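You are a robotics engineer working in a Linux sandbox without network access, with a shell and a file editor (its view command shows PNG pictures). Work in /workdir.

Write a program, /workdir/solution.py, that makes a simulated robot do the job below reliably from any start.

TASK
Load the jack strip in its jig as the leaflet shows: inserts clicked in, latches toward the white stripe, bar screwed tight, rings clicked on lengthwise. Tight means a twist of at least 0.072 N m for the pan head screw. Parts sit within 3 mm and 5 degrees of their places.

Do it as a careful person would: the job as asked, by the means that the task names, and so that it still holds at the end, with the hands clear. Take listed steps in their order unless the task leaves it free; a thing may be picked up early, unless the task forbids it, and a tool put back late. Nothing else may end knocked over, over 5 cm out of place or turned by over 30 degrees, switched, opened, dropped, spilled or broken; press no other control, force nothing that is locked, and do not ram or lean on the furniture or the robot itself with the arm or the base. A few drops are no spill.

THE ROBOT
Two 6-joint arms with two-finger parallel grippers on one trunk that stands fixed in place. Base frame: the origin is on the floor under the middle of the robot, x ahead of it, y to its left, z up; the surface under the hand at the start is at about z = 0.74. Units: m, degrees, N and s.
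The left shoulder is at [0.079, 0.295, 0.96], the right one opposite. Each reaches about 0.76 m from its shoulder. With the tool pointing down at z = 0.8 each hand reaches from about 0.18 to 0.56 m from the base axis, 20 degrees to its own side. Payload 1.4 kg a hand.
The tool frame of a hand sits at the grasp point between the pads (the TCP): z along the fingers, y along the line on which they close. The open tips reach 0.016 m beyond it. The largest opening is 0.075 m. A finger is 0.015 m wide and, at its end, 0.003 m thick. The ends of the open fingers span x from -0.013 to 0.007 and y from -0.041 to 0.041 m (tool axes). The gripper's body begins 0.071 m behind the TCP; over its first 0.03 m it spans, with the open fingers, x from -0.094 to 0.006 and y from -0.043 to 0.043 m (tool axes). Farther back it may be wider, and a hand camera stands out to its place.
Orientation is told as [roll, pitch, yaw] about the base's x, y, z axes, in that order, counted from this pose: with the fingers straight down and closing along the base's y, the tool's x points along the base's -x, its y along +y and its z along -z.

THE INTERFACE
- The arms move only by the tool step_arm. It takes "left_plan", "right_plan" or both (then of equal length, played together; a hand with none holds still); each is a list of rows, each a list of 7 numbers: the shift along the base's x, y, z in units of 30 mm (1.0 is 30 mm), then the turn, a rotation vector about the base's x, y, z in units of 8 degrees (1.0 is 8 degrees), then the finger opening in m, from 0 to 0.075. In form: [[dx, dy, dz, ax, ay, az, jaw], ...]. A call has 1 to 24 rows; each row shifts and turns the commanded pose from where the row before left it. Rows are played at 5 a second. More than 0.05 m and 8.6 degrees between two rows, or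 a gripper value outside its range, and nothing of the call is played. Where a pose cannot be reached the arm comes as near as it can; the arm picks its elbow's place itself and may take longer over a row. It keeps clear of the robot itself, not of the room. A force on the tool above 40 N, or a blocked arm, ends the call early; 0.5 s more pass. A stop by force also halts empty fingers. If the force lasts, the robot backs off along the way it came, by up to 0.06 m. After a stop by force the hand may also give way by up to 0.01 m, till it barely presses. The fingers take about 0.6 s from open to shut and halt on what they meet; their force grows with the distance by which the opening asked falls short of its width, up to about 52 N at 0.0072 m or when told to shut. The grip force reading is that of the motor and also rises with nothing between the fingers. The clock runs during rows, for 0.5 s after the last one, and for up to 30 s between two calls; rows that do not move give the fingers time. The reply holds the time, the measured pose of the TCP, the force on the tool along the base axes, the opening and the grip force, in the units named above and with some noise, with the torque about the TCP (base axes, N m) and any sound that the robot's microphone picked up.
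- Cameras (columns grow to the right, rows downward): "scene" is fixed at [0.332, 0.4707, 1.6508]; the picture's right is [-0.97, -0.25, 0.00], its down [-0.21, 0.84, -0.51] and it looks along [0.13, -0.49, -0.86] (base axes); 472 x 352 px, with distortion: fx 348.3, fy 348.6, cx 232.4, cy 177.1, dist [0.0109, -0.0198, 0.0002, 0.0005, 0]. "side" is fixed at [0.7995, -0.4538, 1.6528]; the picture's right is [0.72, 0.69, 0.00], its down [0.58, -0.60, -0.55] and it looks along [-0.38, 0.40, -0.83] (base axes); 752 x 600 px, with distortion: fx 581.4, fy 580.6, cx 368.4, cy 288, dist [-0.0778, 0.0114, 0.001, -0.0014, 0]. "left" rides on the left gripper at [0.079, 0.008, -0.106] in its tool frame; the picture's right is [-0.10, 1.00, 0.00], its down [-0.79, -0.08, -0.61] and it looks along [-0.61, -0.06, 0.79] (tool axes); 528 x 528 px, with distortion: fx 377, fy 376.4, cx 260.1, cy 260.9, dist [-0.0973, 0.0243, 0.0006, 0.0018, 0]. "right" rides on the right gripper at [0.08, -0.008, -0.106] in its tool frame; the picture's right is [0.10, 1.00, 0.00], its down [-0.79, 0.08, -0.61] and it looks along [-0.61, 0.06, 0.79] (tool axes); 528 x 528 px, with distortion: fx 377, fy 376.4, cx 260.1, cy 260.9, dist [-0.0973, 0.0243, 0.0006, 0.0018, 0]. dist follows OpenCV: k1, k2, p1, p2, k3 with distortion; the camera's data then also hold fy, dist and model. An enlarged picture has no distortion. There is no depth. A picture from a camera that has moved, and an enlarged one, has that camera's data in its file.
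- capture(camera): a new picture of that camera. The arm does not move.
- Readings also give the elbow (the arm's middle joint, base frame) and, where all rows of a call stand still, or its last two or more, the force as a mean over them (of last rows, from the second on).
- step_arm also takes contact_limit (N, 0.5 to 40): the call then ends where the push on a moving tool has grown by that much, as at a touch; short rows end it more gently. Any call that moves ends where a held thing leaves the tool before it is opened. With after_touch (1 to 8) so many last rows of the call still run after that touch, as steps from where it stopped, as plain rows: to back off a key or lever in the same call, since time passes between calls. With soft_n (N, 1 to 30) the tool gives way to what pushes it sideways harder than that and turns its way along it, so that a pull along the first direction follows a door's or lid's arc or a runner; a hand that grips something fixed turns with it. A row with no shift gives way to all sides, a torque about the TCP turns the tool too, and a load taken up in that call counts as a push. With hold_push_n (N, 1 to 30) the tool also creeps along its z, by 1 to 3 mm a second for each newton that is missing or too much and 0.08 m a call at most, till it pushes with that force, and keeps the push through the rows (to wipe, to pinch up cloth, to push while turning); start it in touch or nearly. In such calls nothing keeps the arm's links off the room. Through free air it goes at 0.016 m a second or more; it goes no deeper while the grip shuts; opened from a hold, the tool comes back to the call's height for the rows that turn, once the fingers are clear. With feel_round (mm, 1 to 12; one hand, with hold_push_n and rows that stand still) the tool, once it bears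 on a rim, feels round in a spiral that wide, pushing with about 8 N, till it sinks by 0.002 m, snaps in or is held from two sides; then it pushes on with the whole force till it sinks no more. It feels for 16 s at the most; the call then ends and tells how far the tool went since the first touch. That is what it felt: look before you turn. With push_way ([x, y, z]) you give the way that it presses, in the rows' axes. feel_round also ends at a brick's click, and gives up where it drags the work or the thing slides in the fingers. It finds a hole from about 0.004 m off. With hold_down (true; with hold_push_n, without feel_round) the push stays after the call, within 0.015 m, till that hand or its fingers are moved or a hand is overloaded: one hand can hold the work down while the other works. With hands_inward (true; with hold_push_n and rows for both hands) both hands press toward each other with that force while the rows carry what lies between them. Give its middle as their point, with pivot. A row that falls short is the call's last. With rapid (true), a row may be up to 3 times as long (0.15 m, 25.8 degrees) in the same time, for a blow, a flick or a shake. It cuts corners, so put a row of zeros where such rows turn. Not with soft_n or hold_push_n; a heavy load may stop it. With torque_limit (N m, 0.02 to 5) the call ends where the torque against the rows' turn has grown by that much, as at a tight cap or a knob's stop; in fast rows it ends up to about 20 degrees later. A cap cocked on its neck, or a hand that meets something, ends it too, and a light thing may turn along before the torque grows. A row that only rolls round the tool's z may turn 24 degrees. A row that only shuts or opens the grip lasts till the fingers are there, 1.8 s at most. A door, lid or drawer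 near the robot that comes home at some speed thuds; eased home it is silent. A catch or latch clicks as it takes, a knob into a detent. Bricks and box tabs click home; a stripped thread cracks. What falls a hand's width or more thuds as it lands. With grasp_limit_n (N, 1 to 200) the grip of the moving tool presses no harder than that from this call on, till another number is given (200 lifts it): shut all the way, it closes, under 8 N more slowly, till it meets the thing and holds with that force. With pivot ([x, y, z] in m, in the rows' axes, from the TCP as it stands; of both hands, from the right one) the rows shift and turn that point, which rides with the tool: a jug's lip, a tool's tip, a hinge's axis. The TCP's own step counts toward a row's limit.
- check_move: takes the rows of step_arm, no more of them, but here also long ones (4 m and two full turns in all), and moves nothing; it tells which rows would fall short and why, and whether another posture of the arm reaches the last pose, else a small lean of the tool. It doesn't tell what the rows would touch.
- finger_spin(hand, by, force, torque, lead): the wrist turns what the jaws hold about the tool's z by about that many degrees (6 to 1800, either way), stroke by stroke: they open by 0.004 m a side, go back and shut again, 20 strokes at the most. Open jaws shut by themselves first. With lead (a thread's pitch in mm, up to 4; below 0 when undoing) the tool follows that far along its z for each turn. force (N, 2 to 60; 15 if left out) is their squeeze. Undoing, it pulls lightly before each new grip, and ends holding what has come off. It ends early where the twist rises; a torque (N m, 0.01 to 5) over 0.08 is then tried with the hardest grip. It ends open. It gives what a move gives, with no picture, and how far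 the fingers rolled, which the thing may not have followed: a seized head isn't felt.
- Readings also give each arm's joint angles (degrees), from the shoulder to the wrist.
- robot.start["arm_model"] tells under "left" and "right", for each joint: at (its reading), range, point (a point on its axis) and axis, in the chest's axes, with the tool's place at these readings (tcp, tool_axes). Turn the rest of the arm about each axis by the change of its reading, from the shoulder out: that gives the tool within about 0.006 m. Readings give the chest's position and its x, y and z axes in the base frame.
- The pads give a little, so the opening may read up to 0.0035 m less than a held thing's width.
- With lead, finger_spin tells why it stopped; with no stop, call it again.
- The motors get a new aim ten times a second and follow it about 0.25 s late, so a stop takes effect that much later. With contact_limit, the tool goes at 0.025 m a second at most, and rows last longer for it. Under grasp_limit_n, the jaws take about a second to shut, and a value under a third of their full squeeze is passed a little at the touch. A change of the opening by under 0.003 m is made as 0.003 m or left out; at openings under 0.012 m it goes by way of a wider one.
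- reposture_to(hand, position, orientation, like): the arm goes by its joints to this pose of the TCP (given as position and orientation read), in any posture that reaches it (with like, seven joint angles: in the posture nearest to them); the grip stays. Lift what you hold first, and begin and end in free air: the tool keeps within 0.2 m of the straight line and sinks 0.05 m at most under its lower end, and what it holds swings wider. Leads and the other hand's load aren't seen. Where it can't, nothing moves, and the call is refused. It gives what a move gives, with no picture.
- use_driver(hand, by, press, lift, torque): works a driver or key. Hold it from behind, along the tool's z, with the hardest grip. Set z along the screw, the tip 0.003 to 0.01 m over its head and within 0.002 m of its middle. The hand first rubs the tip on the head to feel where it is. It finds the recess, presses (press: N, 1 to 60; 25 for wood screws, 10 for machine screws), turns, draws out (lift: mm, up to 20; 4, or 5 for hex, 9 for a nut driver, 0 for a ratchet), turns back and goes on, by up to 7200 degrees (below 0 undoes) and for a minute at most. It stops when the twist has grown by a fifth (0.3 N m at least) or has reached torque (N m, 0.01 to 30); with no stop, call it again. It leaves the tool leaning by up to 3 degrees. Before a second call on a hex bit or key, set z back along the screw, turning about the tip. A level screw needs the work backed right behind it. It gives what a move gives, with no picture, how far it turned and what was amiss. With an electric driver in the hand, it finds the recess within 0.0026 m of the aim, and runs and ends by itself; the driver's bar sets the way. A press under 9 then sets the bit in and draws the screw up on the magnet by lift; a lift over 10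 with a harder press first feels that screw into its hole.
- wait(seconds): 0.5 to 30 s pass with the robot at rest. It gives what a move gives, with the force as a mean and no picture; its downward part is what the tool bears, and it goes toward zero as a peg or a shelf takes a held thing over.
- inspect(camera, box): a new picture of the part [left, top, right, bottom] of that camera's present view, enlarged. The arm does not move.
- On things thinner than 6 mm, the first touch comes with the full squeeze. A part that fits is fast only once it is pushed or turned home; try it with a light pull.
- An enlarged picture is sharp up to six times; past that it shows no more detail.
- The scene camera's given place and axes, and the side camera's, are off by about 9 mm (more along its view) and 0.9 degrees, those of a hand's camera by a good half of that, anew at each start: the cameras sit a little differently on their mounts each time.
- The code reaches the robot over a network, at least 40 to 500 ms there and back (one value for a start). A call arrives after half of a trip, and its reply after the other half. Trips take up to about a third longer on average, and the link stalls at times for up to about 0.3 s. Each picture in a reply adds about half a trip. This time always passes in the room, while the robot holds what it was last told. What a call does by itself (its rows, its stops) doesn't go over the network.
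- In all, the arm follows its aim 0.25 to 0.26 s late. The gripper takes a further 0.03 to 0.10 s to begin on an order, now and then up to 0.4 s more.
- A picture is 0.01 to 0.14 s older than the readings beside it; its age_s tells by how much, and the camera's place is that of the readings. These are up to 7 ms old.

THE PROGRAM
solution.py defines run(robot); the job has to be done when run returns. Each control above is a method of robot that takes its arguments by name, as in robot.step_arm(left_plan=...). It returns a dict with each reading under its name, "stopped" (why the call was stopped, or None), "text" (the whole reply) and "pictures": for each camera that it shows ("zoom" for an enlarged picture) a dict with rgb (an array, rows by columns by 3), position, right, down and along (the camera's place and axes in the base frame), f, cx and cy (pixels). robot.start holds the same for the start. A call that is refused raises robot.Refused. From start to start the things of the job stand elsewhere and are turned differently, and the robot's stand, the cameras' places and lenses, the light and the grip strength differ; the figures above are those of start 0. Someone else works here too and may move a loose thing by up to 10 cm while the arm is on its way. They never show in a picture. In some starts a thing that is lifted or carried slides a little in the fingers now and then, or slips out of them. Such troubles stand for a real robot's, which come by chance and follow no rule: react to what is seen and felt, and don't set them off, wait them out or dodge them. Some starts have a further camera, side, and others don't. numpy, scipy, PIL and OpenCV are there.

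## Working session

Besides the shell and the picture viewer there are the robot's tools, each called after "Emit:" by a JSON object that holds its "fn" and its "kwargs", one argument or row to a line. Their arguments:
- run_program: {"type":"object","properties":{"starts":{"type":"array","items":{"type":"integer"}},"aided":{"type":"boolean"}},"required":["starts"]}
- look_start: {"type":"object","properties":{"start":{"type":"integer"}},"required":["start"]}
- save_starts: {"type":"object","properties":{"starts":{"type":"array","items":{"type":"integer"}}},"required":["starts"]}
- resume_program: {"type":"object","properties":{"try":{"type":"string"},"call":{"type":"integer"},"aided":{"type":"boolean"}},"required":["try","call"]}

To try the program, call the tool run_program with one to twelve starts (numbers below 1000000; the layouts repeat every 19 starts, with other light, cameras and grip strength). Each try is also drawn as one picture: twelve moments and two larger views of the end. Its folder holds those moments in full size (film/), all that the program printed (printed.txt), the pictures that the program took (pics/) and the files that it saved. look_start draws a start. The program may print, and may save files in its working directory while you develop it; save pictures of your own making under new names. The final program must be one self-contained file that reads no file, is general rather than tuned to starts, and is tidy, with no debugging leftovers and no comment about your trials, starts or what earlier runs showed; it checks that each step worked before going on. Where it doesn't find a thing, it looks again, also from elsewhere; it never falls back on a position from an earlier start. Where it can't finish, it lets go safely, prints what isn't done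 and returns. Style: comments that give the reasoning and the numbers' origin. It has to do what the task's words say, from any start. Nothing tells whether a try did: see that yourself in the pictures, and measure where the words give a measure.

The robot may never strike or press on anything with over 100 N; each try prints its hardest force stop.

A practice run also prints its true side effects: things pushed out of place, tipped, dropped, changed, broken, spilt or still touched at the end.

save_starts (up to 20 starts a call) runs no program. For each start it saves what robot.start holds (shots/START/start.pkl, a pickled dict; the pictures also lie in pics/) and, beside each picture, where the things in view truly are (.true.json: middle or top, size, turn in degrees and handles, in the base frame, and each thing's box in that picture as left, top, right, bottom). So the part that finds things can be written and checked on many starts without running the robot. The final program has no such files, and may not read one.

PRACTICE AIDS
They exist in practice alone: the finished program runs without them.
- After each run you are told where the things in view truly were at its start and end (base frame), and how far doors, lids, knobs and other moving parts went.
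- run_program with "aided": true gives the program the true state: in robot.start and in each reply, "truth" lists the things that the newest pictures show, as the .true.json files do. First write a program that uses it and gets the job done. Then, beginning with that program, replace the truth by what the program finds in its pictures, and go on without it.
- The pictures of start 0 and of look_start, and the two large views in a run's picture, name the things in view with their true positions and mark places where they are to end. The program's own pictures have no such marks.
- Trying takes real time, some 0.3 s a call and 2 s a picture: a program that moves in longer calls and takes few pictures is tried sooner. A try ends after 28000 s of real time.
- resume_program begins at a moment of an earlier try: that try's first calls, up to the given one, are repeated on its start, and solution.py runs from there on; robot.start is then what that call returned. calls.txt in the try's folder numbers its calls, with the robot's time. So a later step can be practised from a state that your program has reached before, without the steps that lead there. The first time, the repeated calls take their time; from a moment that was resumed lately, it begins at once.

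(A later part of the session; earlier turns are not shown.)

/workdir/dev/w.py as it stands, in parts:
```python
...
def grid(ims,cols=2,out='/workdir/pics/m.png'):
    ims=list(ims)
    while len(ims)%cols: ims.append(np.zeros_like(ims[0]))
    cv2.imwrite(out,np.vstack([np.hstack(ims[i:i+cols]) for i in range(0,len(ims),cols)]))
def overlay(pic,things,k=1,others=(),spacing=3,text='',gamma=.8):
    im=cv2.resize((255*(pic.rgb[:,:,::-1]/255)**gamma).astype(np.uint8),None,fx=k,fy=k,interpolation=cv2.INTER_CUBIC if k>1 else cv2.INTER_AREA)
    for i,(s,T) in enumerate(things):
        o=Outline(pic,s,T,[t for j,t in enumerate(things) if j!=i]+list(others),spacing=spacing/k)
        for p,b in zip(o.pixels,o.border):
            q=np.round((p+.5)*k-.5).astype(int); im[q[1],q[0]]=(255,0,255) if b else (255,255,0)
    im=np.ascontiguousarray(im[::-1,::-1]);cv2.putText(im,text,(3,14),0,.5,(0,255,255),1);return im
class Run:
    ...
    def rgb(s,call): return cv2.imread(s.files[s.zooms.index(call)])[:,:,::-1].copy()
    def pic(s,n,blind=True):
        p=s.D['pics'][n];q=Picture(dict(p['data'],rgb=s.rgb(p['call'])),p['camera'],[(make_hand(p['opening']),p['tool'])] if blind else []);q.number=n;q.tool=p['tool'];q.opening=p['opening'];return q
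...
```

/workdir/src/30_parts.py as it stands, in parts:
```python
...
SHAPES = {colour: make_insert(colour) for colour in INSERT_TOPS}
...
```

```bash
cd /workdir && cat src/60_ground.py src/70_bench.py
```

```text
# ---------------------------------------------------------------------------
# Room to move: a map of how high things stand
# ---------------------------------------------------------------------------

class Thing:
    def __init__(self, kind, frame):
        self.kind, self.shape, self.frame = kind, SHAPES[kind], frame
        self.base = None      # the strip or holder that it sits in
        self.sure = 0.0       # evidence that an insert's latch is on the side that its frame says
        self.done = False

    def __iter__(self):
        return iter((self.shape, self.frame))

    @property
    def middle(self):
        return carry(self.frame, (self.shape.points.min(0) + self.shape.points.max(0)) / 2)


class Ground:
    """The height of what stands on the bench, in cells of a millimetre."""

    CORNER, CELLS = np.array([-0.35, -0.6]), (650, 1200)

    def __init__(self, things, clutter=None):
        self.heights = np.full(self.CELLS, TABLE, np.float32)
        if clutter is not None:
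            self.heights[clutter] += 32 * MM   # as thick as a screwdriver's handle
        pieces = [carry(frame, piece.points) for shape, frame in things for piece in shape.pieces]
        known = np.full(self.CELLS, TABLE, np.float32)
        for corners in sorted(pieces, key=lambda corners: corners[:, 2].max()):
            cv2.fillConvexPoly(known, cv2.convexHull(np.stack(self.cells(corners)[::-1], -1)), corners[:, 2].max())
        self.heights = np.maximum(self.heights, known)
        self.widened = {}

    @classmethod
    def cells(cls, points):
        cells = np.clip(((points[..., :2] - cls.CORNER) / MM).round(), 0, np.array(cls.CELLS) - 1).astype(np.int32)
        return cells[..., 0], cells[..., 1]

    def within(self, margin):
        """The greatest height within margin millimetres of each cell."""
        if margin not in self.widened:
            disc = cv2.getStructuringElement(cv2.MORPH_ELLIPSE, (2 * margin + 1,) * 2)
            self.widened[margin] = cv2.dilate(self.heights, disc)
        return self.widened[margin]

    def room(self, frames, points, margins):
        """For each margin (mm) and frame: how far the points, carried by it, stay above what is near."""
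        rooms = []
        for batch in np.array_split(np.asarray(frames, np.float32), len(frames) // 200 + 1):
            carried = points.astype(np.float32) @ np.swapaxes(batch[:, :3, :3], 1, 2) + batch[:, None, :3, 3]
            cells = self.cells(carried)
            rooms.append([(carried[..., 2] - self.within(margin)[cells]).min(1) for margin in margins])
        return np.hstack(rooms)

    def roomiest(self, spots):
        """Of some spots, those farthest from anything first."""
        free = cv2.distanceTransform((self.heights < TABLE + MM).astype(np.uint8), cv2.DIST_L2, 3)
        return spots[np.argsort(-np.minimum(free[self.cells(spots)], 80), kind="stable")]


def hand_cloud(arm, *openings):
    """Points on the fingers at these openings, on the gripper's body and on the camera."""
    points = [Shape([Piece(block((-94, 6), (-45, 45), (-101, -50)), "black")]).cloud(12 * MM),
              carry(arm.mount, block((-15, 15), (-15, 15), (-25, 5)) * MM)]
    for opening in openings:
        pieces, half = finger_pieces(opening + 1.5 * MM, "black"), opening / MM / 2
        pads = [Piece(block((-8, 7), (s * half, s * (half + 3)), (8, PAD)), "black") for s in (-1, 1)]
        points += [Shape(pads + pieces[:2]).cloud(2.5 * MM), Shape(pieces[2:]).cloud(7 * MM)]
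    points = np.vstack(points)
    return points[np.unique((points / MM).round(), axis=0, return_index=True)[1]]


def facing(yaw, tilt):
    """The tool's frame at orientation [0, tilt, yaw]. A tilt below 0 lowers the camera."""
    return spin(Z, yaw) @ spin(Y, tilt) @ pose(FINGERS_DOWN)


# ---------------------------------------------------------------------------
# The bench: getting about, calibrating and finding things
# ---------------------------------------------------------------------------

GOOD = 0.42     # right fits score 0.5 to 0.75, wrong ones up to 0.35


def convincing(fit, thing):
    """A shiny screw mirrors what is round it, which wipes out part of its outline."""
    return fit.score > (0.33 if thing.kind == "screw" else GOOD)


def on_table(mm, degrees):
    """How loose a thing at rest is: it may be shifted and turned, but its height and tilt are known."""
    return spread((mm, mm, 2), (0.5, 0.5, degrees))


def resting(kind):
    """The frames in which a thing can rest with its middle over the origin, the usual one first."""
    turns = [np.eye(4), spin(X, 90), spin(X, -90), spin(Y, 90), spin(Y, -90), spin(X, 180)]
    turns = {"bar": [np.eye(4), spin(Y, 90), spin(Y, 180)], "holder": turns[:1], "ring": turns[1::2],
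             "screw": [spin(X, 79), spin(X, 180)]}.get(kind, turns)   # a screw lies on its head's rim and its tip
    frames = []
    for frame in turns:
        corners = carry(frame, SHAPES[kind].points)
        middle = (corners.min(0) + corners.max(0)) / 2
        frames.append(shift(-middle[0], -middle[1], TABLE - corners[:, 2].min()) @ frame)
    return frames


class Bench:
    def __init__(self, robot):
        self.arms = [Arm(robot, side) for side in ("left", "right")]
        self.strip = Thing("strip", np.eye(4))
        self.things = [self.strip]
        self.clutter = None       # cells of the ground that hold something unknown, or were never seen
        self.table_colour = {}
        self.busy = None          # the arm that is over the bench; the other one waits at its side
        self.held, self.hold = None, None    # the thing in the busy hand, and its frame in the tool's

    def others(self, *things):
        return [thing for thing in self.things if thing not in things]

    def ground(self, *without):
        return Ground(self.others(self.held, *without), self.clutter)

    # --- getting about

    def park(self, arm):
        self.travel(arm, arm.stand @ shift(0.22, 0.45 * arm.outward, 0.95) @ facing(30 * arm.outward, 0))
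        self.busy = None

    def travel(self, arm, goal, jaw=None):
        """Up, across by the joints (a straight line could leave the arm's reach), and down to a frame."""
        if self.busy not in (None, arm):
            self.park(self.busy)
        self.busy = arm
        arm.anchor()
        points, ground = hand_cloud(arm, arm.opening, arm.opening if jaw is None else jaw), self.ground()
        if self.held:
            points = np.vstack([points, carry(self.hold, self.held.shape.cloud(5 * MM))])
        ends = np.array([arm.aim, goal])
        for height in ends[:, 2, 3].min() + np.arange(0, 0.2, 0.01):
            tops = ends.copy()
            tops[:, 2, 3] = np.maximum(ends[:, 2, 3], height)
            first, second = arm.postures(tops)[0]
            count = int(np.degrees(np.abs(second - first).max()) / 5) + 2
            eased = (1 - np.cos(np.linspace(0, np.pi, count + 1)))[:, None] / 2
            way = arm.placed(np.linspace(first, second, 4 * count))
            if ground.room(way, points, [10]).min() > 10 * MM:
                break
        log('travel', arm.side, 'height', height * 1e3)  #DEV
        if not arm.play(np.vstack([first + eased * (second - first), arm.postures([goal])[0]]), jaw=jaw, rest=1):
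            raise Trouble(f"the {arm.side} arm was stopped on its way")

    def vantage(self, arm, point, distance, yaw=None):
        """Goes where the camera sees a point from above, in the half of its view that the fingers leave free."""
        choices = list(itertools.product(range(-120, 121, 15), range(-40, 11, 10)))
        sight = carry(arm.mount, distance * unit(np.array([0, -0.33, 1])))
        frames = [shift(*point) @ pose(arm.stand[:3, :3]) @ facing(*choice) @ shift(*-sight) for choice in choices]
        slack = arm.postures(frames)[1]
        yaws, tilts = np.transpose(choices)
        costs = abs(tilts) + (0.1 * abs(yaws) if yaw is None else abs(yaws - yaw)) + 1000 * (slack < 6)
        if costs.min() > 1000:
            return False
        self.travel(arm, frames[costs.argmin()])
        return True

    # --- calibrating

    def calibrate(self):
        for arm in self.arms:
            self.park(arm)
        for arm in self.arms:
            self.find_fingers(arm)
            self.find_strip(arm)
            # Turning the hand far both ways tells the wrist's errors from the camera's.
            for yaw, along, distance in ((-90, 0.02, 0.22), (-40, 0.0, 0.3), (30, 0.09, 0.22), (100, 0.06, 0.24)):
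                point = along * arm.outward * Y
                if self.vantage(arm, point, distance, yaw * arm.outward):
                    self.sight_strip(arm, arm.look(point, 0.24), [np.eye(4)])
            if len(arm.sightings) < 3:
                raise Trouble(f"the {arm.side} camera can't make out the strip")

    def find_fingers(self, arm):
        """The fingers show how the camera sits on the hand. They stand out best against bare table."""
        for x, y in ((0.3, 0.5), (0.3, 0.1), (0.45, 0.55)):
            self.travel(arm, arm.stand @ shift(x, y * arm.outward, 0.88) @ facing(0, 10), jaw=WIDE_OPEN)
            picture, tool = arm.look(arm.tool[:3, 3], 0.16, past_fingers=False), arm.tool
            guesses = [shift(*depth * MM * unit(tool[:3, 3] - picture.eye)) @ tool for depth in (-12, -6, 0, 6, 12)]
            fit = best_fit(picture, SHAPES["fingers"], guesses, 60, spread(6, 0.4))
            noted('fingers', picture, 'fingers', fit.frame, fit.score)  #DEV
            if fit.score > GOOD:
                return arm.learn_fingers(picture, fit)
        raise Trouble(f"the {arm.side} camera can't make out its fingers")

    def find_strip(self, arm):
        """The jig is the one big wooden thing on the bench."""
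        for x, y in ((0.5, 0.0), (0.38, 0.0), (0.6, 0.0), (0.5, 0.2), (0.5, -0.1)):
            if not self.vantage(arm, carry(arm.stand, (x, y * arm.outward, TABLE_IN_BASE)), 0.38, 0):
                continue
            picture = arm.look()
            self.table_colour[arm] = np.median(picture.rgb[~silhouette(picture, picture.blinds, 10)], axis=0)
            wood = paint_masks(picture, self.table_colour[arm])["wood"]
            for middle, length, _, heading in blobs(picture, wood, -15 * MM):
                guesses = [shift(*middle[:2]) @ spin(Z, heading + side) for side in (90, -90)]
                if length > 200 and self.sight_strip(arm, arm.look(middle, 0.32), guesses):
                    return
        raise Trouble("the strip is nowhere to be seen")

    def sight_strip(self, arm, picture, guesses):
        shape, loose = self.strip.shape, spread(20, 5)
        fit = best_fit(picture, shape, guesses, 40, loose)
        # A fit that is off by one port or by half a turn still looks fair, so those rivals get their chance.
        rivals = [fit.frame @ spin(Z, yaw) @ shift(y=ports * PITCH * MM)
                  for yaw in ((0,) if arm.sightings else (0, 180)) for ports in (-1, 0, 1)]
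        fit = max((Fit(picture, shape, rival, loose, reaches=(12, 6, 3)) for rival in rivals), key=lambda fit: fit.score)
        noted('sight', picture, 'strip', fit.frame, fit.score)  #DEV
        if fit.score > 0.5:
            arm.learn_strip(picture, fit)
        return fit.score > 0.5

    # --- finding things

    def survey(self, enough=lambda: False):
        """Sweeps the bench from the front and then from the sides, till enough is found."""
        views = []
        stations = [(x, 0.24, 0) for x in (0.32, 0.47, 0.62)] + [(0.47, 0.06, 90), (0.5, 0.4, 90), (0.5, 0.24, -90)]
        for arm in sorted(self.arms, key=lambda arm: arm is not self.busy):
            for x, y, yaw in stations:
                if self.vantage(arm, carry(arm.stand, (x, y * arm.outward, TABLE_IN_BASE)), 0.36, yaw * arm.outward):
                    views.append(self.scan(arm))
                    if enough():
                        return
        self.map_clutter(views)

    def scan(self, arm):
        """Looks closer at each patch of colour in view that no known thing accounts for."""
        picture = arm.look()
        masks = paint_masks(picture, self.table_colour[arm])
        log('scan p%d' % picture.number)  #DEV
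        # kind, paint, and the shortest and longest patch (mm) that it can make
        wanted = [(colour, colour, 15, 60) for colour in ("blue", "red", "green", "yellow")]
        wanted += [("holder", "wood", 70, 130), ("bar", "steel", 150, 280), ("white", "white", 14, 45)]
        for kind, paint, shortest, longest in wanted:
            fresh = masks[paint] & ~silhouette(picture, self.things + picture.blinds, 3)
            for middle, length, _, heading in blobs(picture, fresh, TABLE + 10 * MM):
                missing = sum(thing.kind == kind for thing in self.things) < COUNTS[kind]
                near = np.linalg.norm(middle - picture.eye) < 0.5 and 0.22 < carry(inverse(arm.stand), middle)[0] < 0.76
                if missing and near and shortest < length < longest:
                    self.identify(arm, kind, middle, length, heading)
        return picture, masks["table"]

    def identify(self, arm, kind, middle, length, heading):
        size = np.ptp(SHAPES[kind].points, axis=0).max()
        picture = arm.look(middle, size + 0.07)
        if kind in ("bar", "holder"):   # the patch may be cut short at either end
            spare = (LENGTHS[kind] - length) / 2 * MM
            places = [spin(Z, heading + 90) @ shift(y=side * spare) for side in (-1, 0, 1)]
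        else:
            places = [spin(Z, yaw) for yaw in range(0, 360, 15)]
        for rests in (resting(kind)[:1], resting(kind)[1:]):
            guesses = [shift(*middle[:2]) @ place @ rest for rest in rests for place in places]
            thing = guesses and self.adopt(arm, picture, kind, guesses, 12 * MM)
            if thing:
                return self.read_holder(arm, picture, thing) if kind == "holder" else None

    def read_holder(self, arm, picture, holder):
        """A holder has two holes, 50 mm apart. Rings sit flat on it, screws stand 4.35 mm proud."""
        for hole in (holder.frame @ shift(y=y * MM) for y in (-25, 25)):
            thing = (self.adopt(arm, picture, "ring", [hole @ spin(Z, yaw) for yaw in (0, 90)], 4 * MM)
                     or self.adopt(arm, picture, "screw", [hole @ shift(z=4.35 * MM)], 4 * MM))
            if thing:
                thing.base = holder

    def adopt(self, arm, picture, kind, guesses, reach):
        """Adds a thing to those known if it fits the picture near one of the guesses, in shape and colour."""
        thing = Thing(kind, guesses[0])
        pixels = reach * picture.f / np.linalg.norm(thing.middle - picture.eye)
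        fit = best_fit(picture, thing.shape, guesses, pixels, on_table(4, 15), self.things)
        thing.frame = fit.frame
        shown = silhouette(picture, [thing], 0)
        whole = shown.sum()
        if kind not in ("ring", "screw"):
            shown &= ~silhouette(picture, self.things, 0)
        shown &= ~silhouette(picture, picture.blinds, 0)
        painted = (paint_masks(picture, self.table_colour[arm])[PAINTS[thing.shape.pieces[0].paint]] & shown).sum()
        noted('adopt', picture, kind, fit.frame, fit.score, self.things, share=painted / (whole + 1))  #DEV
        if convincing(fit, thing) and painted > 0.35 * whole:
            self.things.append(thing)
            self.check_latch(picture, thing)
            return thing

    def check_latch(self, picture, thing):
        """An insert's two ends differ only by the latch and two cut corners: weigh those edges."""
        if thing.kind not in INSERT_TOPS:
            return
        totals = []
        for frame in (thing.frame, thing.frame @ spin(Z, 180)):
            outline = Outline(picture, thing.shape, frame, self.others(thing), spacing=3)
            offsets, evidence = outline.profiles(picture, 4)
            support = (evidence * np.exp(-0.5 * (offsets / 1.5) ** 2)).max(1)
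            totals.append((support - np.where(outline.border, 0.25, 0.08)).sum() / len(support) * 100)
        thing.sure += totals[0] - totals[1]
        noted('latch', picture, thing.kind, thing.frame, totals[0] - totals[1], self.others(thing))  #DEV
        if thing.sure < 0:
            thing.frame, thing.sure = thing.frame @ spin(Z, 180), -thing.sure

    def map_clutter(self, views):
        """A spot is free if, from anywhere, the table or a known thing shows behind a point 12 mm above it."""
        cells = np.moveaxis(np.indices(Ground.CELLS), 0, -1)[::2, ::2] * MM + Ground.CORNER
        points = np.dstack([cells, np.full(cells.shape[:2], TABLE + 12 * MM)])
        free = np.zeros(cells.shape[:2], bool)
        for picture, table in views:
            clear = (table | silhouette(picture, self.things, 5)) & ~silhouette(picture, picture.blinds, 5)
            pixels = picture.pixels(points)
            inside = picture.holds(pixels)
            free[inside] |= clear[tuple(pixels[inside].round().astype(int).T[::-1])]
        clutter = cv2.morphologyEx((~free).astype(np.uint8), cv2.MORPH_OPEN, np.ones((3, 3)))
        self.clutter = np.kron(clutter, np.ones((2, 2))) > 0
        cv2.imwrite('ground.png', ((self.ground().heights[::-1, ::-1] - TABLE) * 4000 + 30).clip(0, 255).astype(np.uint8))  #DEV
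```

```bash
cd /workdir && cat src/80_plans.py src/85_hands.py
```

```text
# ---------------------------------------------------------------------------
# Planning: which hand takes a thing, how, and where it sets it down
# ---------------------------------------------------------------------------

LIFT = 50 * MM   # a hand has to be able to rise this far from where it grips or lets go
REGRIP = 8.0     # what setting a thing down on its way costs, in the units of Grips.costs


def grip_sites(kind):
    """Point between the pads, the hand's yaws, the width there, how far the pads reach past the point, a cost."""
    if kind == "bar":
        return [((0, y, 7), (90,), 16.1, 4, abs(y) / 5) for y in (-25, 0, 25)]
    if kind == "ring":
        return [((0, 0, 23), (0,), 12, 6, 0), ((0, 0, 15), (90,), 30, 4, 4)]
    if kind == "screw":
        return [((0, 0, 2), (0,), 9, depth, cost) for depth, cost in ((2, 6), (3.5, 3), (5.5, 0))]
    if kind == "white":
        return [((0, 0, 28.5), (0, 90, 180, -90), 9.4, 3.5, 1),
                ((0, 0, 15), (90, -90), 21, 4, 0), ((0, 0, 15), (0, 180), 16.4, 4, 0)]
    top = INSERT_TOPS[kind]
    return [((0, 0, top - 5), (90, -90), 21, 4, 0), ((0, 0, top - 8), (0, 180), 16.4, 4, 0)]


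class Grips:
    """All the ways in which a hand can hold one kind of thing."""

    def __init__(self, kind):
        ways = [(shift(*np.multiply(point, MM)) @ facing(yaw, tilt) @ shift(z=(depth - PAD) * MM), width * MM, cost)
                for point, yaws, width, depth, cost in grip_sites(kind) for yaw in yaws for tilt in range(-180, 180, 5)]
        self.frames, self.widths, self.dislikes = map(np.array, zip(*ways))
        self.alike = np.array([spin(Z, yaw) for yaw in range(0, 360, {"bar": 180, "ring": 180, "screw": 15}.get(kind, 360))])

    def only(self, frame, width):
        """The one grip in which the thing is held now."""
        grips = copy.copy(self)
        grips.frames, grips.widths, grips.dislikes = frame[None], np.array([width]), np.zeros(1)
        return grips

    def costs(self, arm, ground, frames, spare):
        """For each frame of the thing and each grip: the cost, and the tool's frame. The jaws open spare a side."""
        tools = np.array(frames)[:, None, None] @ self.alike @ self.frames[:, None]
        lean = np.degrees(np.arccos(np.clip(-tools[..., 2, 2], -1, 1)))
        costs = np.where((lean < 62) & (abs(tools[..., 2, 1]) < 0.35), (lean / 30) ** 2, np.inf)
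        costs += 30 * abs(tools[..., 2, 1])
        for rise in (0, LIFT):
            open_ = np.isfinite(costs)
            if open_.any():
                slack = arm.postures(shift(z=rise) @ tools[open_])[1]
                costs[open_] += np.where(slack > 1, (np.maximum(12 - slack, 0) / 6) ** 2, np.inf)
        for width in np.unique(self.widths):
            open_ = np.isfinite(costs) & (self.widths == width)[:, None]
            if open_.any():
                rooms = ground.room(tools[open_], hand_cloud(arm, width + MM, width + 2 * spare), [0, 2, 5]) / MM
                costs[open_] += np.where(rooms[0] > -4, (2, 0.4, 0.15) @ np.clip(-rooms, 0, 8), np.inf)
        best = costs.argmin(-1)
        return costs.min(-1), np.take_along_axis(tools, best[..., None, None, None], 2)[:, :, 0]


GRIPS = {kind: Grips(kind) for kind in (*INSERT_TOPS, "bar", "ring", "screw")}
ROOMY, SNUG = 6 * MM, 3 * MM   # how far each jaw stands off a thing on the table, and in the strip


class Route:
    """The cheapest way to get a thing to its seat, if need be by way of stops where it is gripped anew."""

    def __init__(self, arms, ground, kind, seat, stops):
        self.arms, self.ground, self.grips = arms, ground, GRIPS[kind]
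        self.seat, self.stops = seat, list(stops)
        seating = [self.grips.costs(arm, ground, [seat], SNUG)[0][0] for arm in arms]
        self.onward = 2 * np.array(seating) + self.grips.dislikes   # by arm and grip; the seat matters most
        if self.stops:
            stopping = np.stack([self.grips.costs(arm, ground, stops, ROOMY)[0] for arm in arms], 1)
            for _ in range(3):
                self.from_stops = (stopping + self.onward).min((1, 2)) + REGRIP
                by_stops = (stopping + self.from_stops[:, None, None]).min(0) + self.grips.dislikes
                self.onward = np.minimum(self.onward, by_stops)

    def taking(self, frame, arms):
        """Cost, arm, tool frame and width of the best grip on the thing where it lies."""
        choices = []
        for arm in arms:
            costs, tools = self.grips.costs(arm, self.ground, [frame], ROOMY)
            costs = costs[0] + self.onward[self.arms.index(arm)]
            choices.append((costs.min(), arm, tools[0, costs.argmin()], self.grips.widths[costs.argmin()]))
        return min(choices, key=lambda choice: choice[0])

    def leaving(self, arm, hold, width):
        """Where a thing that is held so goes next, and whether that is its seat."""
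        grips = self.grips.only(inverse(hold), width)
        costs, tools = grips.costs(arm, self.ground, [self.seat], SNUG)
        choices = [(2 * costs[0, 0], tools[0, 0] @ hold, True)]
        if self.stops:
            costs, tools = grips.costs(arm, self.ground, self.stops, ROOMY)
            costs = costs[:, 0] + np.minimum(self.from_stops, 1000)
            choices.append((costs.min(), tools[costs.argmin(), 0] @ hold, False))
        log('leaving', [c[0] for c in choices])  #DEV
        cost, target, seated = min(choices, key=lambda choice: choice[0])
        if np.isinf(cost):
            raise Trouble("there is no way to set it down")
        return target, seated


# ---------------------------------------------------------------------------
# Handling: picking up, lining up, setting down
# ---------------------------------------------------------------------------

HOVER = 25 * MM   # the hand takes its close looks from this far above


def settled(picture, thing, guess, loose, others):
    """The best of several fits that start along the line on which a picture tells the least."""
    way = guess[:3, 1] if thing.kind == "bar" else unit(guess[:3, 3] - picture.eye)
    return max((Fit(picture, thing.shape, shift(*step * MM * way) @ guess, loose, others, (12, 6, 3))
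                for step in (-4, -2, 0, 2, 4)), key=lambda fit: fit.score)


class Hands(Bench):
    def close_up(self, arm, thing, extra):
        return arm.look(thing.middle, np.ptp(thing.shape.points, axis=0).max() + extra)

    def spot(self, arm, thing, reach):
        """Measures anew a thing that should be within reach of where it is known to be."""
        picture, others = self.close_up(arm, thing, 0.06), self.others(thing)
        if thing.base:     # something larger tells the distance better
            self.tie(arm, picture, thing.base)
            fit = Fit(picture, thing.shape, thing.frame, spread(1, 2), others)
        elif thing.kind == "bar":
            fit = settled(picture, thing, thing.frame, spread((3, 3, 1), (0.3, 0.3, 1)), others)
        else:
            pixels = reach * picture.f / np.linalg.norm(thing.middle - picture.eye)
            loose = spread(4, (0.7, 0.7, 10))
            fit = best_fit(picture, thing.shape, [thing.frame], pixels, loose, others)
            fit = settled(picture, thing, fit.frame, loose, others)
        noted('spot', picture, thing.kind, fit.frame, fit.score, self.others(thing), moved=str(gap(fit.frame, thing.frame) * U))  #DEV
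        if convincing(fit, thing):
            thing.frame = fit.frame
            self.check_latch(picture, thing)
        return convincing(fit, thing)

    def spot_bar(self, arm, bar):
        """Only a view of both ends tells where the bar's middle is."""
        heading = np.degrees(np.arctan2(bar.frame[1, 0], bar.frame[0, 0]))
        self.vantage(arm, bar.middle, 0.26, (heading + 90) % 180 - 90)
        picture = self.close_up(arm, bar, 0.06)
        guesses = [bar.frame @ shift(y=along * MM) for along in (-20, -10, 0, 10, 20)]
        fit = best_fit(picture, bar.shape, guesses, 20, on_table(4, 3), self.others(bar), tries=5)
        noted('bar', picture, 'bar', fit.frame, fit.score, self.others(bar), moved=str(gap(fit.frame, bar.frame) * U))  #DEV
        if convincing(fit, bar):
            bar.frame = fit.frame

    def pick(self, thing, route):
        """Takes a thing and lifts it. Returns the arm and the width at which it holds."""
        for _ in range(4):   # a close look may change the best grip
            cost, arm, tool, width = route.taking(thing.frame, self.arms)
            log('take', thing.kind, cost, arm.side, width * 1e3, Rotation.from_matrix(tool[:3, :3] @ FINGERS_DOWN).as_euler('xyz', degrees=True).round())  #DEV
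            if np.isinf(cost):
                raise Trouble("no hand can get a grip on it")
            grip = inverse(thing.frame) @ tool
            if thing.kind == "bar":
                self.spot_bar(arm, thing)
                tool = thing.frame @ grip
            self.travel(arm, shift(z=HOVER) @ tool, jaw=width + 2 * ROOMY)
            if not self.spot(arm, thing, 15 * MM):
                self.things.remove(thing)
                raise Trouble("it is no longer where it was seen")
            tool, planned = thing.frame @ grip, tool
            if np.linalg.norm(gap(tool, planned)[3:]) < 0.3 and arm.postures([tool])[1][0] > 0:
                break
        else:
            raise Trouble("it can't be made out well enough")
        arm.move(shift(z=10 * MM) @ tool, pace=10)
        arm.correct(tool, pace=5)
        log('at grip', gap(arm.tool, tool) * U)  #DEV
        arm.grip(0, rest=2, grasp_limit_n=20 if thing.kind == "screw" else 200)
        if not width - 4.5 * MM < arm.opening < width + 2 * MM:   # the pads give by up to 3.5 mm
            self.let_go(arm, ROOMY)
            raise Trouble("the grip missed it")
        thing.base = None
        self.held, self.hold = thing, self.squeezed(inverse(arm.tool) @ thing.frame, inverse(grip))
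        arm.move(shift(z=HOVER) @ tool, pace=10)
        self.see_held(arm, self.close_up_held(arm))
        return arm, width

    @staticmethod
    def squeezed(hold, planned):
        """The pads centre a thing and turn it flat between them; the rest of its offset stays."""
        return stepped(planned, gap(hold, planned) * (1, 0, 1, 0, 1, 0))

    def close_up_held(self, arm, extra=0.02):
        self.held.frame = arm.tool @ self.hold
        return self.close_up(arm, self.held, extra)

    def see_held(self, arm, picture):
        """Measures how the thing sits in the fingers: it may have slid or swivelled between the pads."""
        thing, tool = self.held, picture.camera @ inverse(arm.mount)
        axes = np.kron(np.eye(2), tool[:3, :3])
        loose = axes @ np.diag(spread((2, 0.7, 2), (2, 5, 2)) ** 2) @ axes.T
        fit = settled(picture, thing, tool @ self.hold, loose, self.others(thing))
        if fit.score < 0.5 and thing.kind != "bar":
            guesses = [tool @ spin(Y, angle) @ self.hold for angle in (-20, -10, 0, 10, 20)]
            fit = max(fit, best_fit(picture, thing.shape, guesses, 80, loose, self.others(thing)), key=lambda fit: fit.score)
        noted('held', picture, thing.kind, fit.frame, fit.score, self.others(thing), moved=str(gap(inverse(tool) @ fit.frame, self.hold) * U), at=str((inverse(tool) @ fit.frame)[:3, 3] * 1e3))  #DEV
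        if convincing(fit, thing):
            self.hold = inverse(tool) @ fit.frame
        return convincing(fit, thing)

    def tie(self, arm, picture, base):
        """Ties the arm, and its picture, to a fixed thing in that picture."""
        others, loose = self.others(base), spread(3, (0.4, 0.4, 0.4 if base is self.strip else 5))
        fit = Fit(picture, base.shape, base.frame, loose, others, (24, 10, 4))
        if fit.score < 0.55:
            pixels = 8 * MM * picture.f / np.linalg.norm(arm.tool[:3, 3] - picture.eye)
            fit = max(fit, best_fit(picture, base.shape, [base.frame], pixels, loose, others), key=lambda fit: fit.score)
        noted('tie', picture, base.kind, fit.frame, fit.score, others, moved=str(gap(fit.frame, base.frame) * U) if base.kind != 'strip' else '')  #DEV
        if fit.score > 0.35:
            error = fit.frame @ inverse(base.frame)
            arm.anchor(error)
            picture.camera = inverse(error) @ picture.camera
            picture.blinds = [(shape, inverse(error) @ frame) for shape, frame in picture.blinds]
            numbered(arm, DEV['pics'][picture.number]['data'], picture)  #DEV
        return fit.score > 0.35

    def line_up(self, arm, goal, within, in_view):
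        """Brings the held thing to a frame over the strip, by pictures that show both."""
        for _ in range(5):
            picture = self.close_up_held(arm, 0.06)
            self.tie(arm, picture, self.strip)
            if in_view:
                self.see_held(arm, picture)
            miss = gap(goal, arm.tool @ self.hold)
            log('line_up miss', miss * U)  #DEV
            if (abs(miss) < within).all():
                return True
            arm.correct(goal @ inverse(self.hold), pace=8)
        return False

    def offer(self, arm, target, depth):
        """Holds the thing just over a place on the strip that it enters depth deep."""
        points = np.vstack([hand_cloud(arm, arm.opening), carry(self.hold, self.held.shape.cloud(3 * MM))])
        # The first look is from where even an error of 7 mm would touch nothing.
        high = max(6 * MM - self.ground().room([target @ inverse(self.hold)], points, [7])[0, 0], depth + 10 * MM)
        self.travel(arm, shift(z=high) @ target @ inverse(self.hold))
        self.line_up(arm, shift(z=high) @ target, spread((1.2, 1.2, 3), 0.8), True)
        arm.rise(depth + 4 * MM - high, pace=5)
        self.line_up(arm, shift(z=depth + 4 * MM) @ target, spread((0.8, 0.8, 2), 0.8), self.held.kind not in INSERT_TOPS)

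    def height_over(self, arm, target):
        self.tie(arm, self.close_up_held(arm, 0.06), self.strip)
        log('over', gap(arm.tool @ self.hold, target) * U)  #DEV
        return gap(arm.tool @ self.hold, target)[2]

    def set_down(self, arm, target):
        tool = target @ inverse(self.hold)
        self.travel(arm, shift(z=15 * MM) @ tool)
        arm.correct(shift(z=5 * MM) @ tool, pace=10)
        arm.correct(shift(z=-4 * MM) @ tool, pace=3)   # the soft arm presses with about 1.4 N for each millimetre
        self.let_go(arm, ROOMY)

    def let_go(self, arm, spare):
        """Opens the jaws and lifts them clear."""
        if self.held:
            self.held.frame = arm.tool @ self.hold
        self.held = None
        tool = arm.tool
        arm.grip(arm.opening + MM + 2 * spare, rest=2)
        arm.correct(shift(z=4 * MM) @ tool, pace=4)
        arm.correct(shift(z=HOVER) @ tool, pace=8)
        arm.command = arm.reading
```

```bash
cd /workdir/dev && ls && cat e8.py e9.py e10.py w.py d.py l.sh; cat ../build.py ../ed.py
```

```text
ba1.pkl
ba1.py
ba2.pkl
ba2.py
cal1.pkl
cal1.py
cal2.py
cal3.py
cal4.py
cal5.py
col.py
d.py
digits.py
e1.py
e10.py
e2.py
e3.py
e4.py
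e5.py
e6.py
e7.py
e8.py
e9.py
k1.py
kin.py
l.sh
lib0.py
mfin.py
mfin2.py
mins.py
mrest.py
mstrip.py
p1.py
reach.py
t1.py
tex.py
tex0.npy
vis.py
w.py
def run(robot):
    robot=Recorder(robot)
    try:
        b=Hands(robot);b.calibrate();b.survey();print(len(b.things),len(DEV['calls']))
        jobs=[(c,shift(0,PORTS[p]*MM,-NOSE*MM)) for st in INSERT_STEPS for c in st for p in range(10) if LOADING[p]==c]
        for n,(kind,seat) in enumerate(jobs[:6]):
            t=max((t for t in b.things if t.kind==kind and not t.done),key=lambda t:t.frame[1,3]);t.done=True
            for _ in range(3):
                g=b.ground(t)
                spots=g.roomiest(np.array([(x-.505,y,0) for x in(.34,.3,.38) for y in(0,.04,-.04,.08,-.08)]))[:1]
                R=Route(b.arms,g,kind,seat,[shift(*p)@spin(Z,y)@resting(kind)[0] for p in spots for y in range(0,360,30)])
                try: a,w=b.pick(t,R)
                except Trouble as e: print(kind,e);break
                T,fin=R.leaving(a,b.hold,w)
                b.travel(a,shift(z=HOVER)@T@inverse(b.hold))
                if not fin:
                    a.move(shift(z=6*MM)@T@inverse(b.hold),pace=10);a.nudge(shift(z=-3*MM)@T@inverse(b.hold),pace=3);log('down',gap(a.tool@b.hold,T)*U)
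                    b.let_go(a,ROOMY);b.spot(a,t,5*MM);continue
                def see(tag):
                    p=b.close_up_held(a,.05);b.see_strip(a,p);b.see_held(a,p);log(tag,gap(a.tool@b.hold,T)*U);print(kind,tag,(gap(a.tool@b.hold,T)*U).round(1),'click' in a.heard)
                b.line_up(a,shift(z=(NOSE+5)*MM)@T,spread((.7,.7,2),.8))
                if n%2==0:
                    a.move(shift(z=-10*MM)@a.aim,pace=2);see('in');a.move(shift(z=-10*MM)@a.aim,pace=2);see('in2')
                else: a.move(shift(z=-4*MM)@a.aim,pace=2)
                a.move(a.aim,rest=10,hold_push_n=25,feel_round=3,push_way=[0,0,-1]);see('felt')
                log(robot.check_move(**{a.side+'_plan':[[0,0,0,0,0,0,0]]})['text'])
                a.command=a.reading;a.move(a.aim,rest=2)
                b.let_go(a,SNUG)
                p=b.close_up(a,t,.05);b.see_strip(a,p);b.spot(a,t,4*MM);print('  end',(gap(t.frame,seat)*U).round(1))
                r=a.reply;r=robot.reposture_to(hand=a.side,position=r[a.side+'_position'],orientation=r[a.side+'_orientation']);a._note(a.reply);a.command=a.reading;a._note(r);trace(a,0,'reposture')
                break
    finally: robot.save()
def run(robot):
    robot=Recorder(robot)
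    try:
        b=Hands(robot);b.calibrate();b.survey();print(len(b.things),len(DEV['calls']))
        def get(kind,seat,depth):
            t=max((t for t in b.things if t.kind==kind and not t.done),key=lambda t:t.frame[1,3]);t.done=True
            R=Route(b.arms,b.ground(t),kind,seat,[]);a,w=b.pick(t,R);T,fin=R.leaving(a,b.hold,w);b.offer(a,T,depth*MM);return t,a,T
        def end(t,a,T):
            t.base=b.strip;t.frame=T;b.spot(a,t,4*MM);print(t.kind,'end',(gap(t.frame,T)*U).round(1))
        t,a,T=get('bar',shift(z=POCKET_FLOOR*MM),4);a.rise(-12*MM,pace=2);print('bar',b.height_over(a,T));b.let_go(a,ROOMY);end(t,a,T)
        for k in(1,-1):
            t,a,T=get('screw',shift(0,k*POST*MM,.0435),5);a.rise(-11*MM,pace=2);h=b.height_over(a,T);print('screw',h)
            if h>2.5*MM: a.push(6,feel_round=3);print(b.height_over(a,T))
            b.let_go(a,ROOMY);end(t,a,T)
            a=b.arms[k<0];z=t.frame[2,3]
            def at(yaw,z): return shift(0,k*POST*MM,z)@facing(yaw,0)@shift(z=-PAD*MM)
            ok=[y for y in range(30,130,5) if a.postures([at(y*k,z)])[1][0]>3];hi,lo=sorted([ok[0]*k,ok[-1]*k])[::-1];print(hi,lo)
            b.travel(a,at(hi,z+.015),jaw=.017);b.tie(a,b.close_up(a,t,.07),b.strip);a.correct(at(hi,z+.008))
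            for n in range(40):
                zz=max(z-.003,.0375);a.correct(at(hi,zz),pace=3);log('stroke',n,gap(a.tool,at(hi,zz))*U)
                a.grip(0,rest=2,grasp_limit_n=20)
                done=not a.play(a.postures([at(y,zz) for y in np.linspace(hi,lo,14)[1:]])[0],torque_limit=.25);a.grip(.017,rest=2)
                a.play(a.postures([at(y,zz+.001) for y in np.linspace(lo,hi,14)[1:]][-1 if done else 0:])[0])
                b.spot(a,t,2*MM);z=t.frame[2,3];t.frame=shift(0,k*POST*MM,z);print(round(z*1e3,1),end='!'*done+' ')
            a.rise(.03)
        for k in(1,-1):
            t,a,T=get('ring',shift(0,k*RING_HOLE*MM,.0463)@spin(Z,90),7);a.rise(-3*MM,pace=2);a.push(30,feel_round=3);print('ring','snap' in a.heard,b.height_over(a,T))
            if 'snap' not in a.heard: a.push(30,4);print('snap' in a.heard,b.height_over(a,T))
            b.let_go(a,ROOMY);end(t,a,T)
    except Trouble as e: print(e)
    finally: robot.save()
def run(robot):
    robot=Recorder(robot);rng=np.random.default_rng(int(robot.start['left_position'][0]*1e4))
    try:
        b=Hands(robot);b.park(b.arms[1]);b.arms=b.arms[:1];b.calibrate();a=b.arms[0];b.survey()
        H=[t for t in b.things if t.kind=='holder'][0];print([t.kind for t in b.things]);b.things=[t for t in b.things if t.kind!='screw']
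        S=[Thing('screw',H.frame@shift(y=y*MM,z=4.35*MM)) for y in(-25,25)];S.sort(key=lambda t:-t.frame[1,3]);b.things+=S;rel=[inverse(H.frame)@t.frame for t in S]
        def shot(tag,t):
            p=a.look(H.middle,.14);f=best_fit(p,H.shape,[H.frame],30,spread(5,(.5,.5,4)),b.others(H));H.frame=f.frame;noted('H',p,'holder',f.frame,f.score,b.others(H))
            for s,r in zip(S,rel): s.frame=H.frame@r if s is not b.held else a.tool@b.hold
            p=a.look(t.middle,.02);noted(tag,p,'screw',t.frame,0.,b.others(t))
        for t,yaw,tilt,force in((S[0],-100,-10,200),(S[0],0,-25,20),(S[1],0,-35,30)):
            T=shift(*t.frame[:3,3]+[0,0,.002])@facing(yaw,tilt)@shift(z=-(PAD-(5 if tilt>-20 else 4))*MM);g=inverse(t.frame)@T
            if b.ground(t).room([T],hand_cloud(a,.02),[2])[0,0]<-.003 or a.postures([T])[1][0]<1: print('skip');continue
            b.travel(a,shift(z=.025)@T,jaw=.02);shot('holder',t);T=t.frame@g
            a.correct(shift(z=.01)@T,pace=10);a.correct(T,pace=5);shot('open',t);a.grip(0,rest=2,grasp_limit_n=force);shot('shut',t)
            b.held,b.hold=t,inverse(a.tool)@t.frame;T=a.tool;print(tilt,force,b.hold[:3,3]*1e3,a.opening,a.reply['left_grasp_force'])
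            a.rise(.004,pace=3);shot('up4',t);a.grip(0,rest=2,grasp_limit_n=200);shot('hard',t);print(a.opening)
            if tilt==-35: a.rise(.02,pace=5);shot('up',t);a.rise(.06);shot('up',t);break
            a.rise(-.005,pace=3);b.let_go(a,ROOMY)
    except Trouble as e: print(e)
    finally: robot.save()
import os;os.environ["OMP_NUM_THREADS"]="1";os.environ["OPENBLAS_NUM_THREADS"]="1"
import sys,glob
for f in sorted(glob.glob('/workdir/src/*.py')): exec(compile(open(f).read(),f,'exec'))
def start(s): return pickle.load(open(f'/workdir/shots/{s}/start.pkl','rb'))
def grid(ims,cols=2,out='/workdir/pics/m.png'):
    ims=list(ims)
    while len(ims)%cols: ims.append(np.zeros_like(ims[0]))
    cv2.imwrite(out,np.vstack([np.hstack(ims[i:i+cols]) for i in range(0,len(ims),cols)]))
def overlay(pic,things,k=1,others=(),spacing=3,text='',gamma=.8):
    im=cv2.resize((255*(pic.rgb[:,:,::-1]/255)**gamma).astype(np.uint8),None,fx=k,fy=k,interpolation=cv2.INTER_CUBIC if k>1 else cv2.INTER_AREA)
    for i,(s,T) in enumerate(things):
        o=Outline(pic,s,T,[t for j,t in enumerate(things) if j!=i]+list(others),spacing=spacing/k)
        for p,b in zip(o.pixels,o.border):
            q=np.round((p+.5)*k-.5).astype(int); im[q[1],q[0]]=(255,0,255) if b else (255,255,0)
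    im=np.ascontiguousarray(im[::-1,::-1]);cv2.putText(im,text,(3,14),0,.5,(0,255,255),1);return im
class Run:
    def __init__(s,name):
        s.dir=glob.glob(f'/workdir/runs/{name}')[0];s.D=pickle.load(open(s.dir+'/dev.pkl','rb'));s.fits=s.D['fits']
        s.files=sorted(glob.glob(s.dir+'/pics/*_zoom.png'),key=lambda f:int(os.path.basename(f).split('_')[0]))
        s.zooms=[i+1 for i,c in enumerate(s.D['calls']) if c[0]=='inspect']
    def rgb(s,call): return cv2.imread(s.files[s.zooms.index(call)])[:,:,::-1].copy()
    def pic(s,n,blind=True):
        p=s.D['pics'][n];q=Picture(dict(p['data'],rgb=s.rgb(p['call'])),p['camera'],[(make_hand(p['opening']),p['tool'])] if blind else []);q.number=n;q.tool=p['tool'];q.opening=p['opening'];return q
    def draw(s,f,k=.7): return overlay(s.pic(f['pic'],f['kind']!='fingers'),[(SHAPES[f['kind']],f['frame'])],k,[(SHAPES[a],b) for a,b in f['others']],text='%s p%d %s %.2f'%(f['tag'],f['pic'],f['kind'],f['score']))
from w import *
# d.py run cols scale p55[:tag] ...
R=Run(sys.argv[1]);ims=[];k=float(sys.argv[3])
for a in sys.argv[4:]:
    n,_,tag=a.partition(':');n=int(n.lstrip('p'));F=[f for f in R.fits if f['pic']==n and f['tag']!='latch' and (not tag or f['tag']==tag)]
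    ims.append(overlay(R.pic(n,not F or F[0]['kind']!='fingers'),[(SHAPES[f['kind']],f['frame']) for f in F[-1:]],k,[(SHAPES[a],b) for f in F[-1:] for a,b in f['others']],spacing=5,text='p%d '%n+' '.join('%s %.2f'%(f['tag'],f['score']) for f in F)))
grid(ims,int(sys.argv[2]));print(ims[0].shape)
#!/bin/bash
# l.sh run from to [grep]
awk -v a=$2 -v b=$3 '{c=substr($2,2)+0} c>=a&&c<=b' /workdir/runs/$1/log.txt | grep -E "${4:-.}" | sed -E "s/'stopped in.*//; s/ T \[[^]]*\]//; s/np.float64//g; s/ +/ /g; s/^ ?[0-9.]+ //" | cut -c1-${W:-220}
import sys,glob
# build.py [final | dev/eN.py]
a=sys.argv[1] if len(sys.argv)>1 else ''
t=''.join(open(f).read() for f in sorted(glob.glob('/workdir/src/*.py')))
if a=='final': t=''.join(l for l in t.splitlines(True) if not l.rstrip().endswith('#DEV'))
elif a: t+=open(a).read()
compile(t,'solution.py','exec');open('/workdir/solution.py','w').write(t);print(t.count('\n'),'lines')
def sub(f,a,b,n=1):
    import glob
    f=glob.glob('/workdir/src/%s*'%f)[0] if len(f)<4 else f
    s=open(f).read();assert a in s,('missing',a);assert n!=1 or s.count(a)==1,('multiple',a);open(f,'w').write(s.replace(a,b))
def between(f,a,b,new):
    import glob
    f=glob.glob('/workdir/src/%s*'%f)[0]
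    s=open(f).read();i=s.index(a);j=s.index(b,i+1) if b else len(s);open(f,'w').write(s[:i]+new+s[j:])
```

```bash
cd /workdir/dev && ls ../runs | tail -12; cat > s1.py <<'E'
from w import *
ims=[]
for s in (25,27,29,30):
    R=Run(f'013_start{s}')
    F=[f for f in R.fits if f['tag'] in('holder','open','shut','up4','hard','up')]
    print(s,[(f['tag'],f['pic']) for f in F], R.pic(F[0]['pic']).rgb.shape)
    for f in [F[i] for i in (0,1,2,7,8,10,11)]:
        ims.append(overlay(R.pic(f['pic']),[(SHAPES['screw'],f['frame'])],220/R.pic(f['pic']).rgb.shape[0],[(SHAPES[a],b) for a,b in f['others']],spacing=6,text=f"{s} {f['tag']}"))
grid(ims,7)
E
python3 s1.py
```

```text
009_start25
009_start27
010_start25
010_start27
011_start25
011_start27
012_start25
012_start27
013_start25
013_start27
013_start29
013_start30
25 [('holder', 25), ('open', 27), ('shut', 29), ('up4', 31), ('hard', 33), ('holder', 35), ('open', 37), ('shut', 39), ('up4', 41), ('hard', 43), ('up', 45), ('up', 47)] (528, 528, 3)
27 [('holder', 30), ('open', 32), ('shut', 34), ('up4', 36), ('hard', 38), ('holder', 40), ('open', 42), ('shut', 44), ('up4', 46), ('hard', 48), ('up', 50), ('up', 52)] (528, 528, 3)
29 [('holder', 23), ('open', 25), ('shut', 27), ('up4', 29), ('hard', 31), ('holder', 33), ('open', 35), ('shut', 37), ('up4', 39), ('hard', 41), ('up', 43), ('up', 45)] (528, 528, 3)
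30 [('holder', 27), ('open', 29), ('shut', 31), ('up4', 33), ('hard', 35), ('holder', 37), ('open', 39), ('shut', 41), ('up4', 43), ('hard', 45), ('up', 47), ('up', 49)] (528, 528, 3)
```

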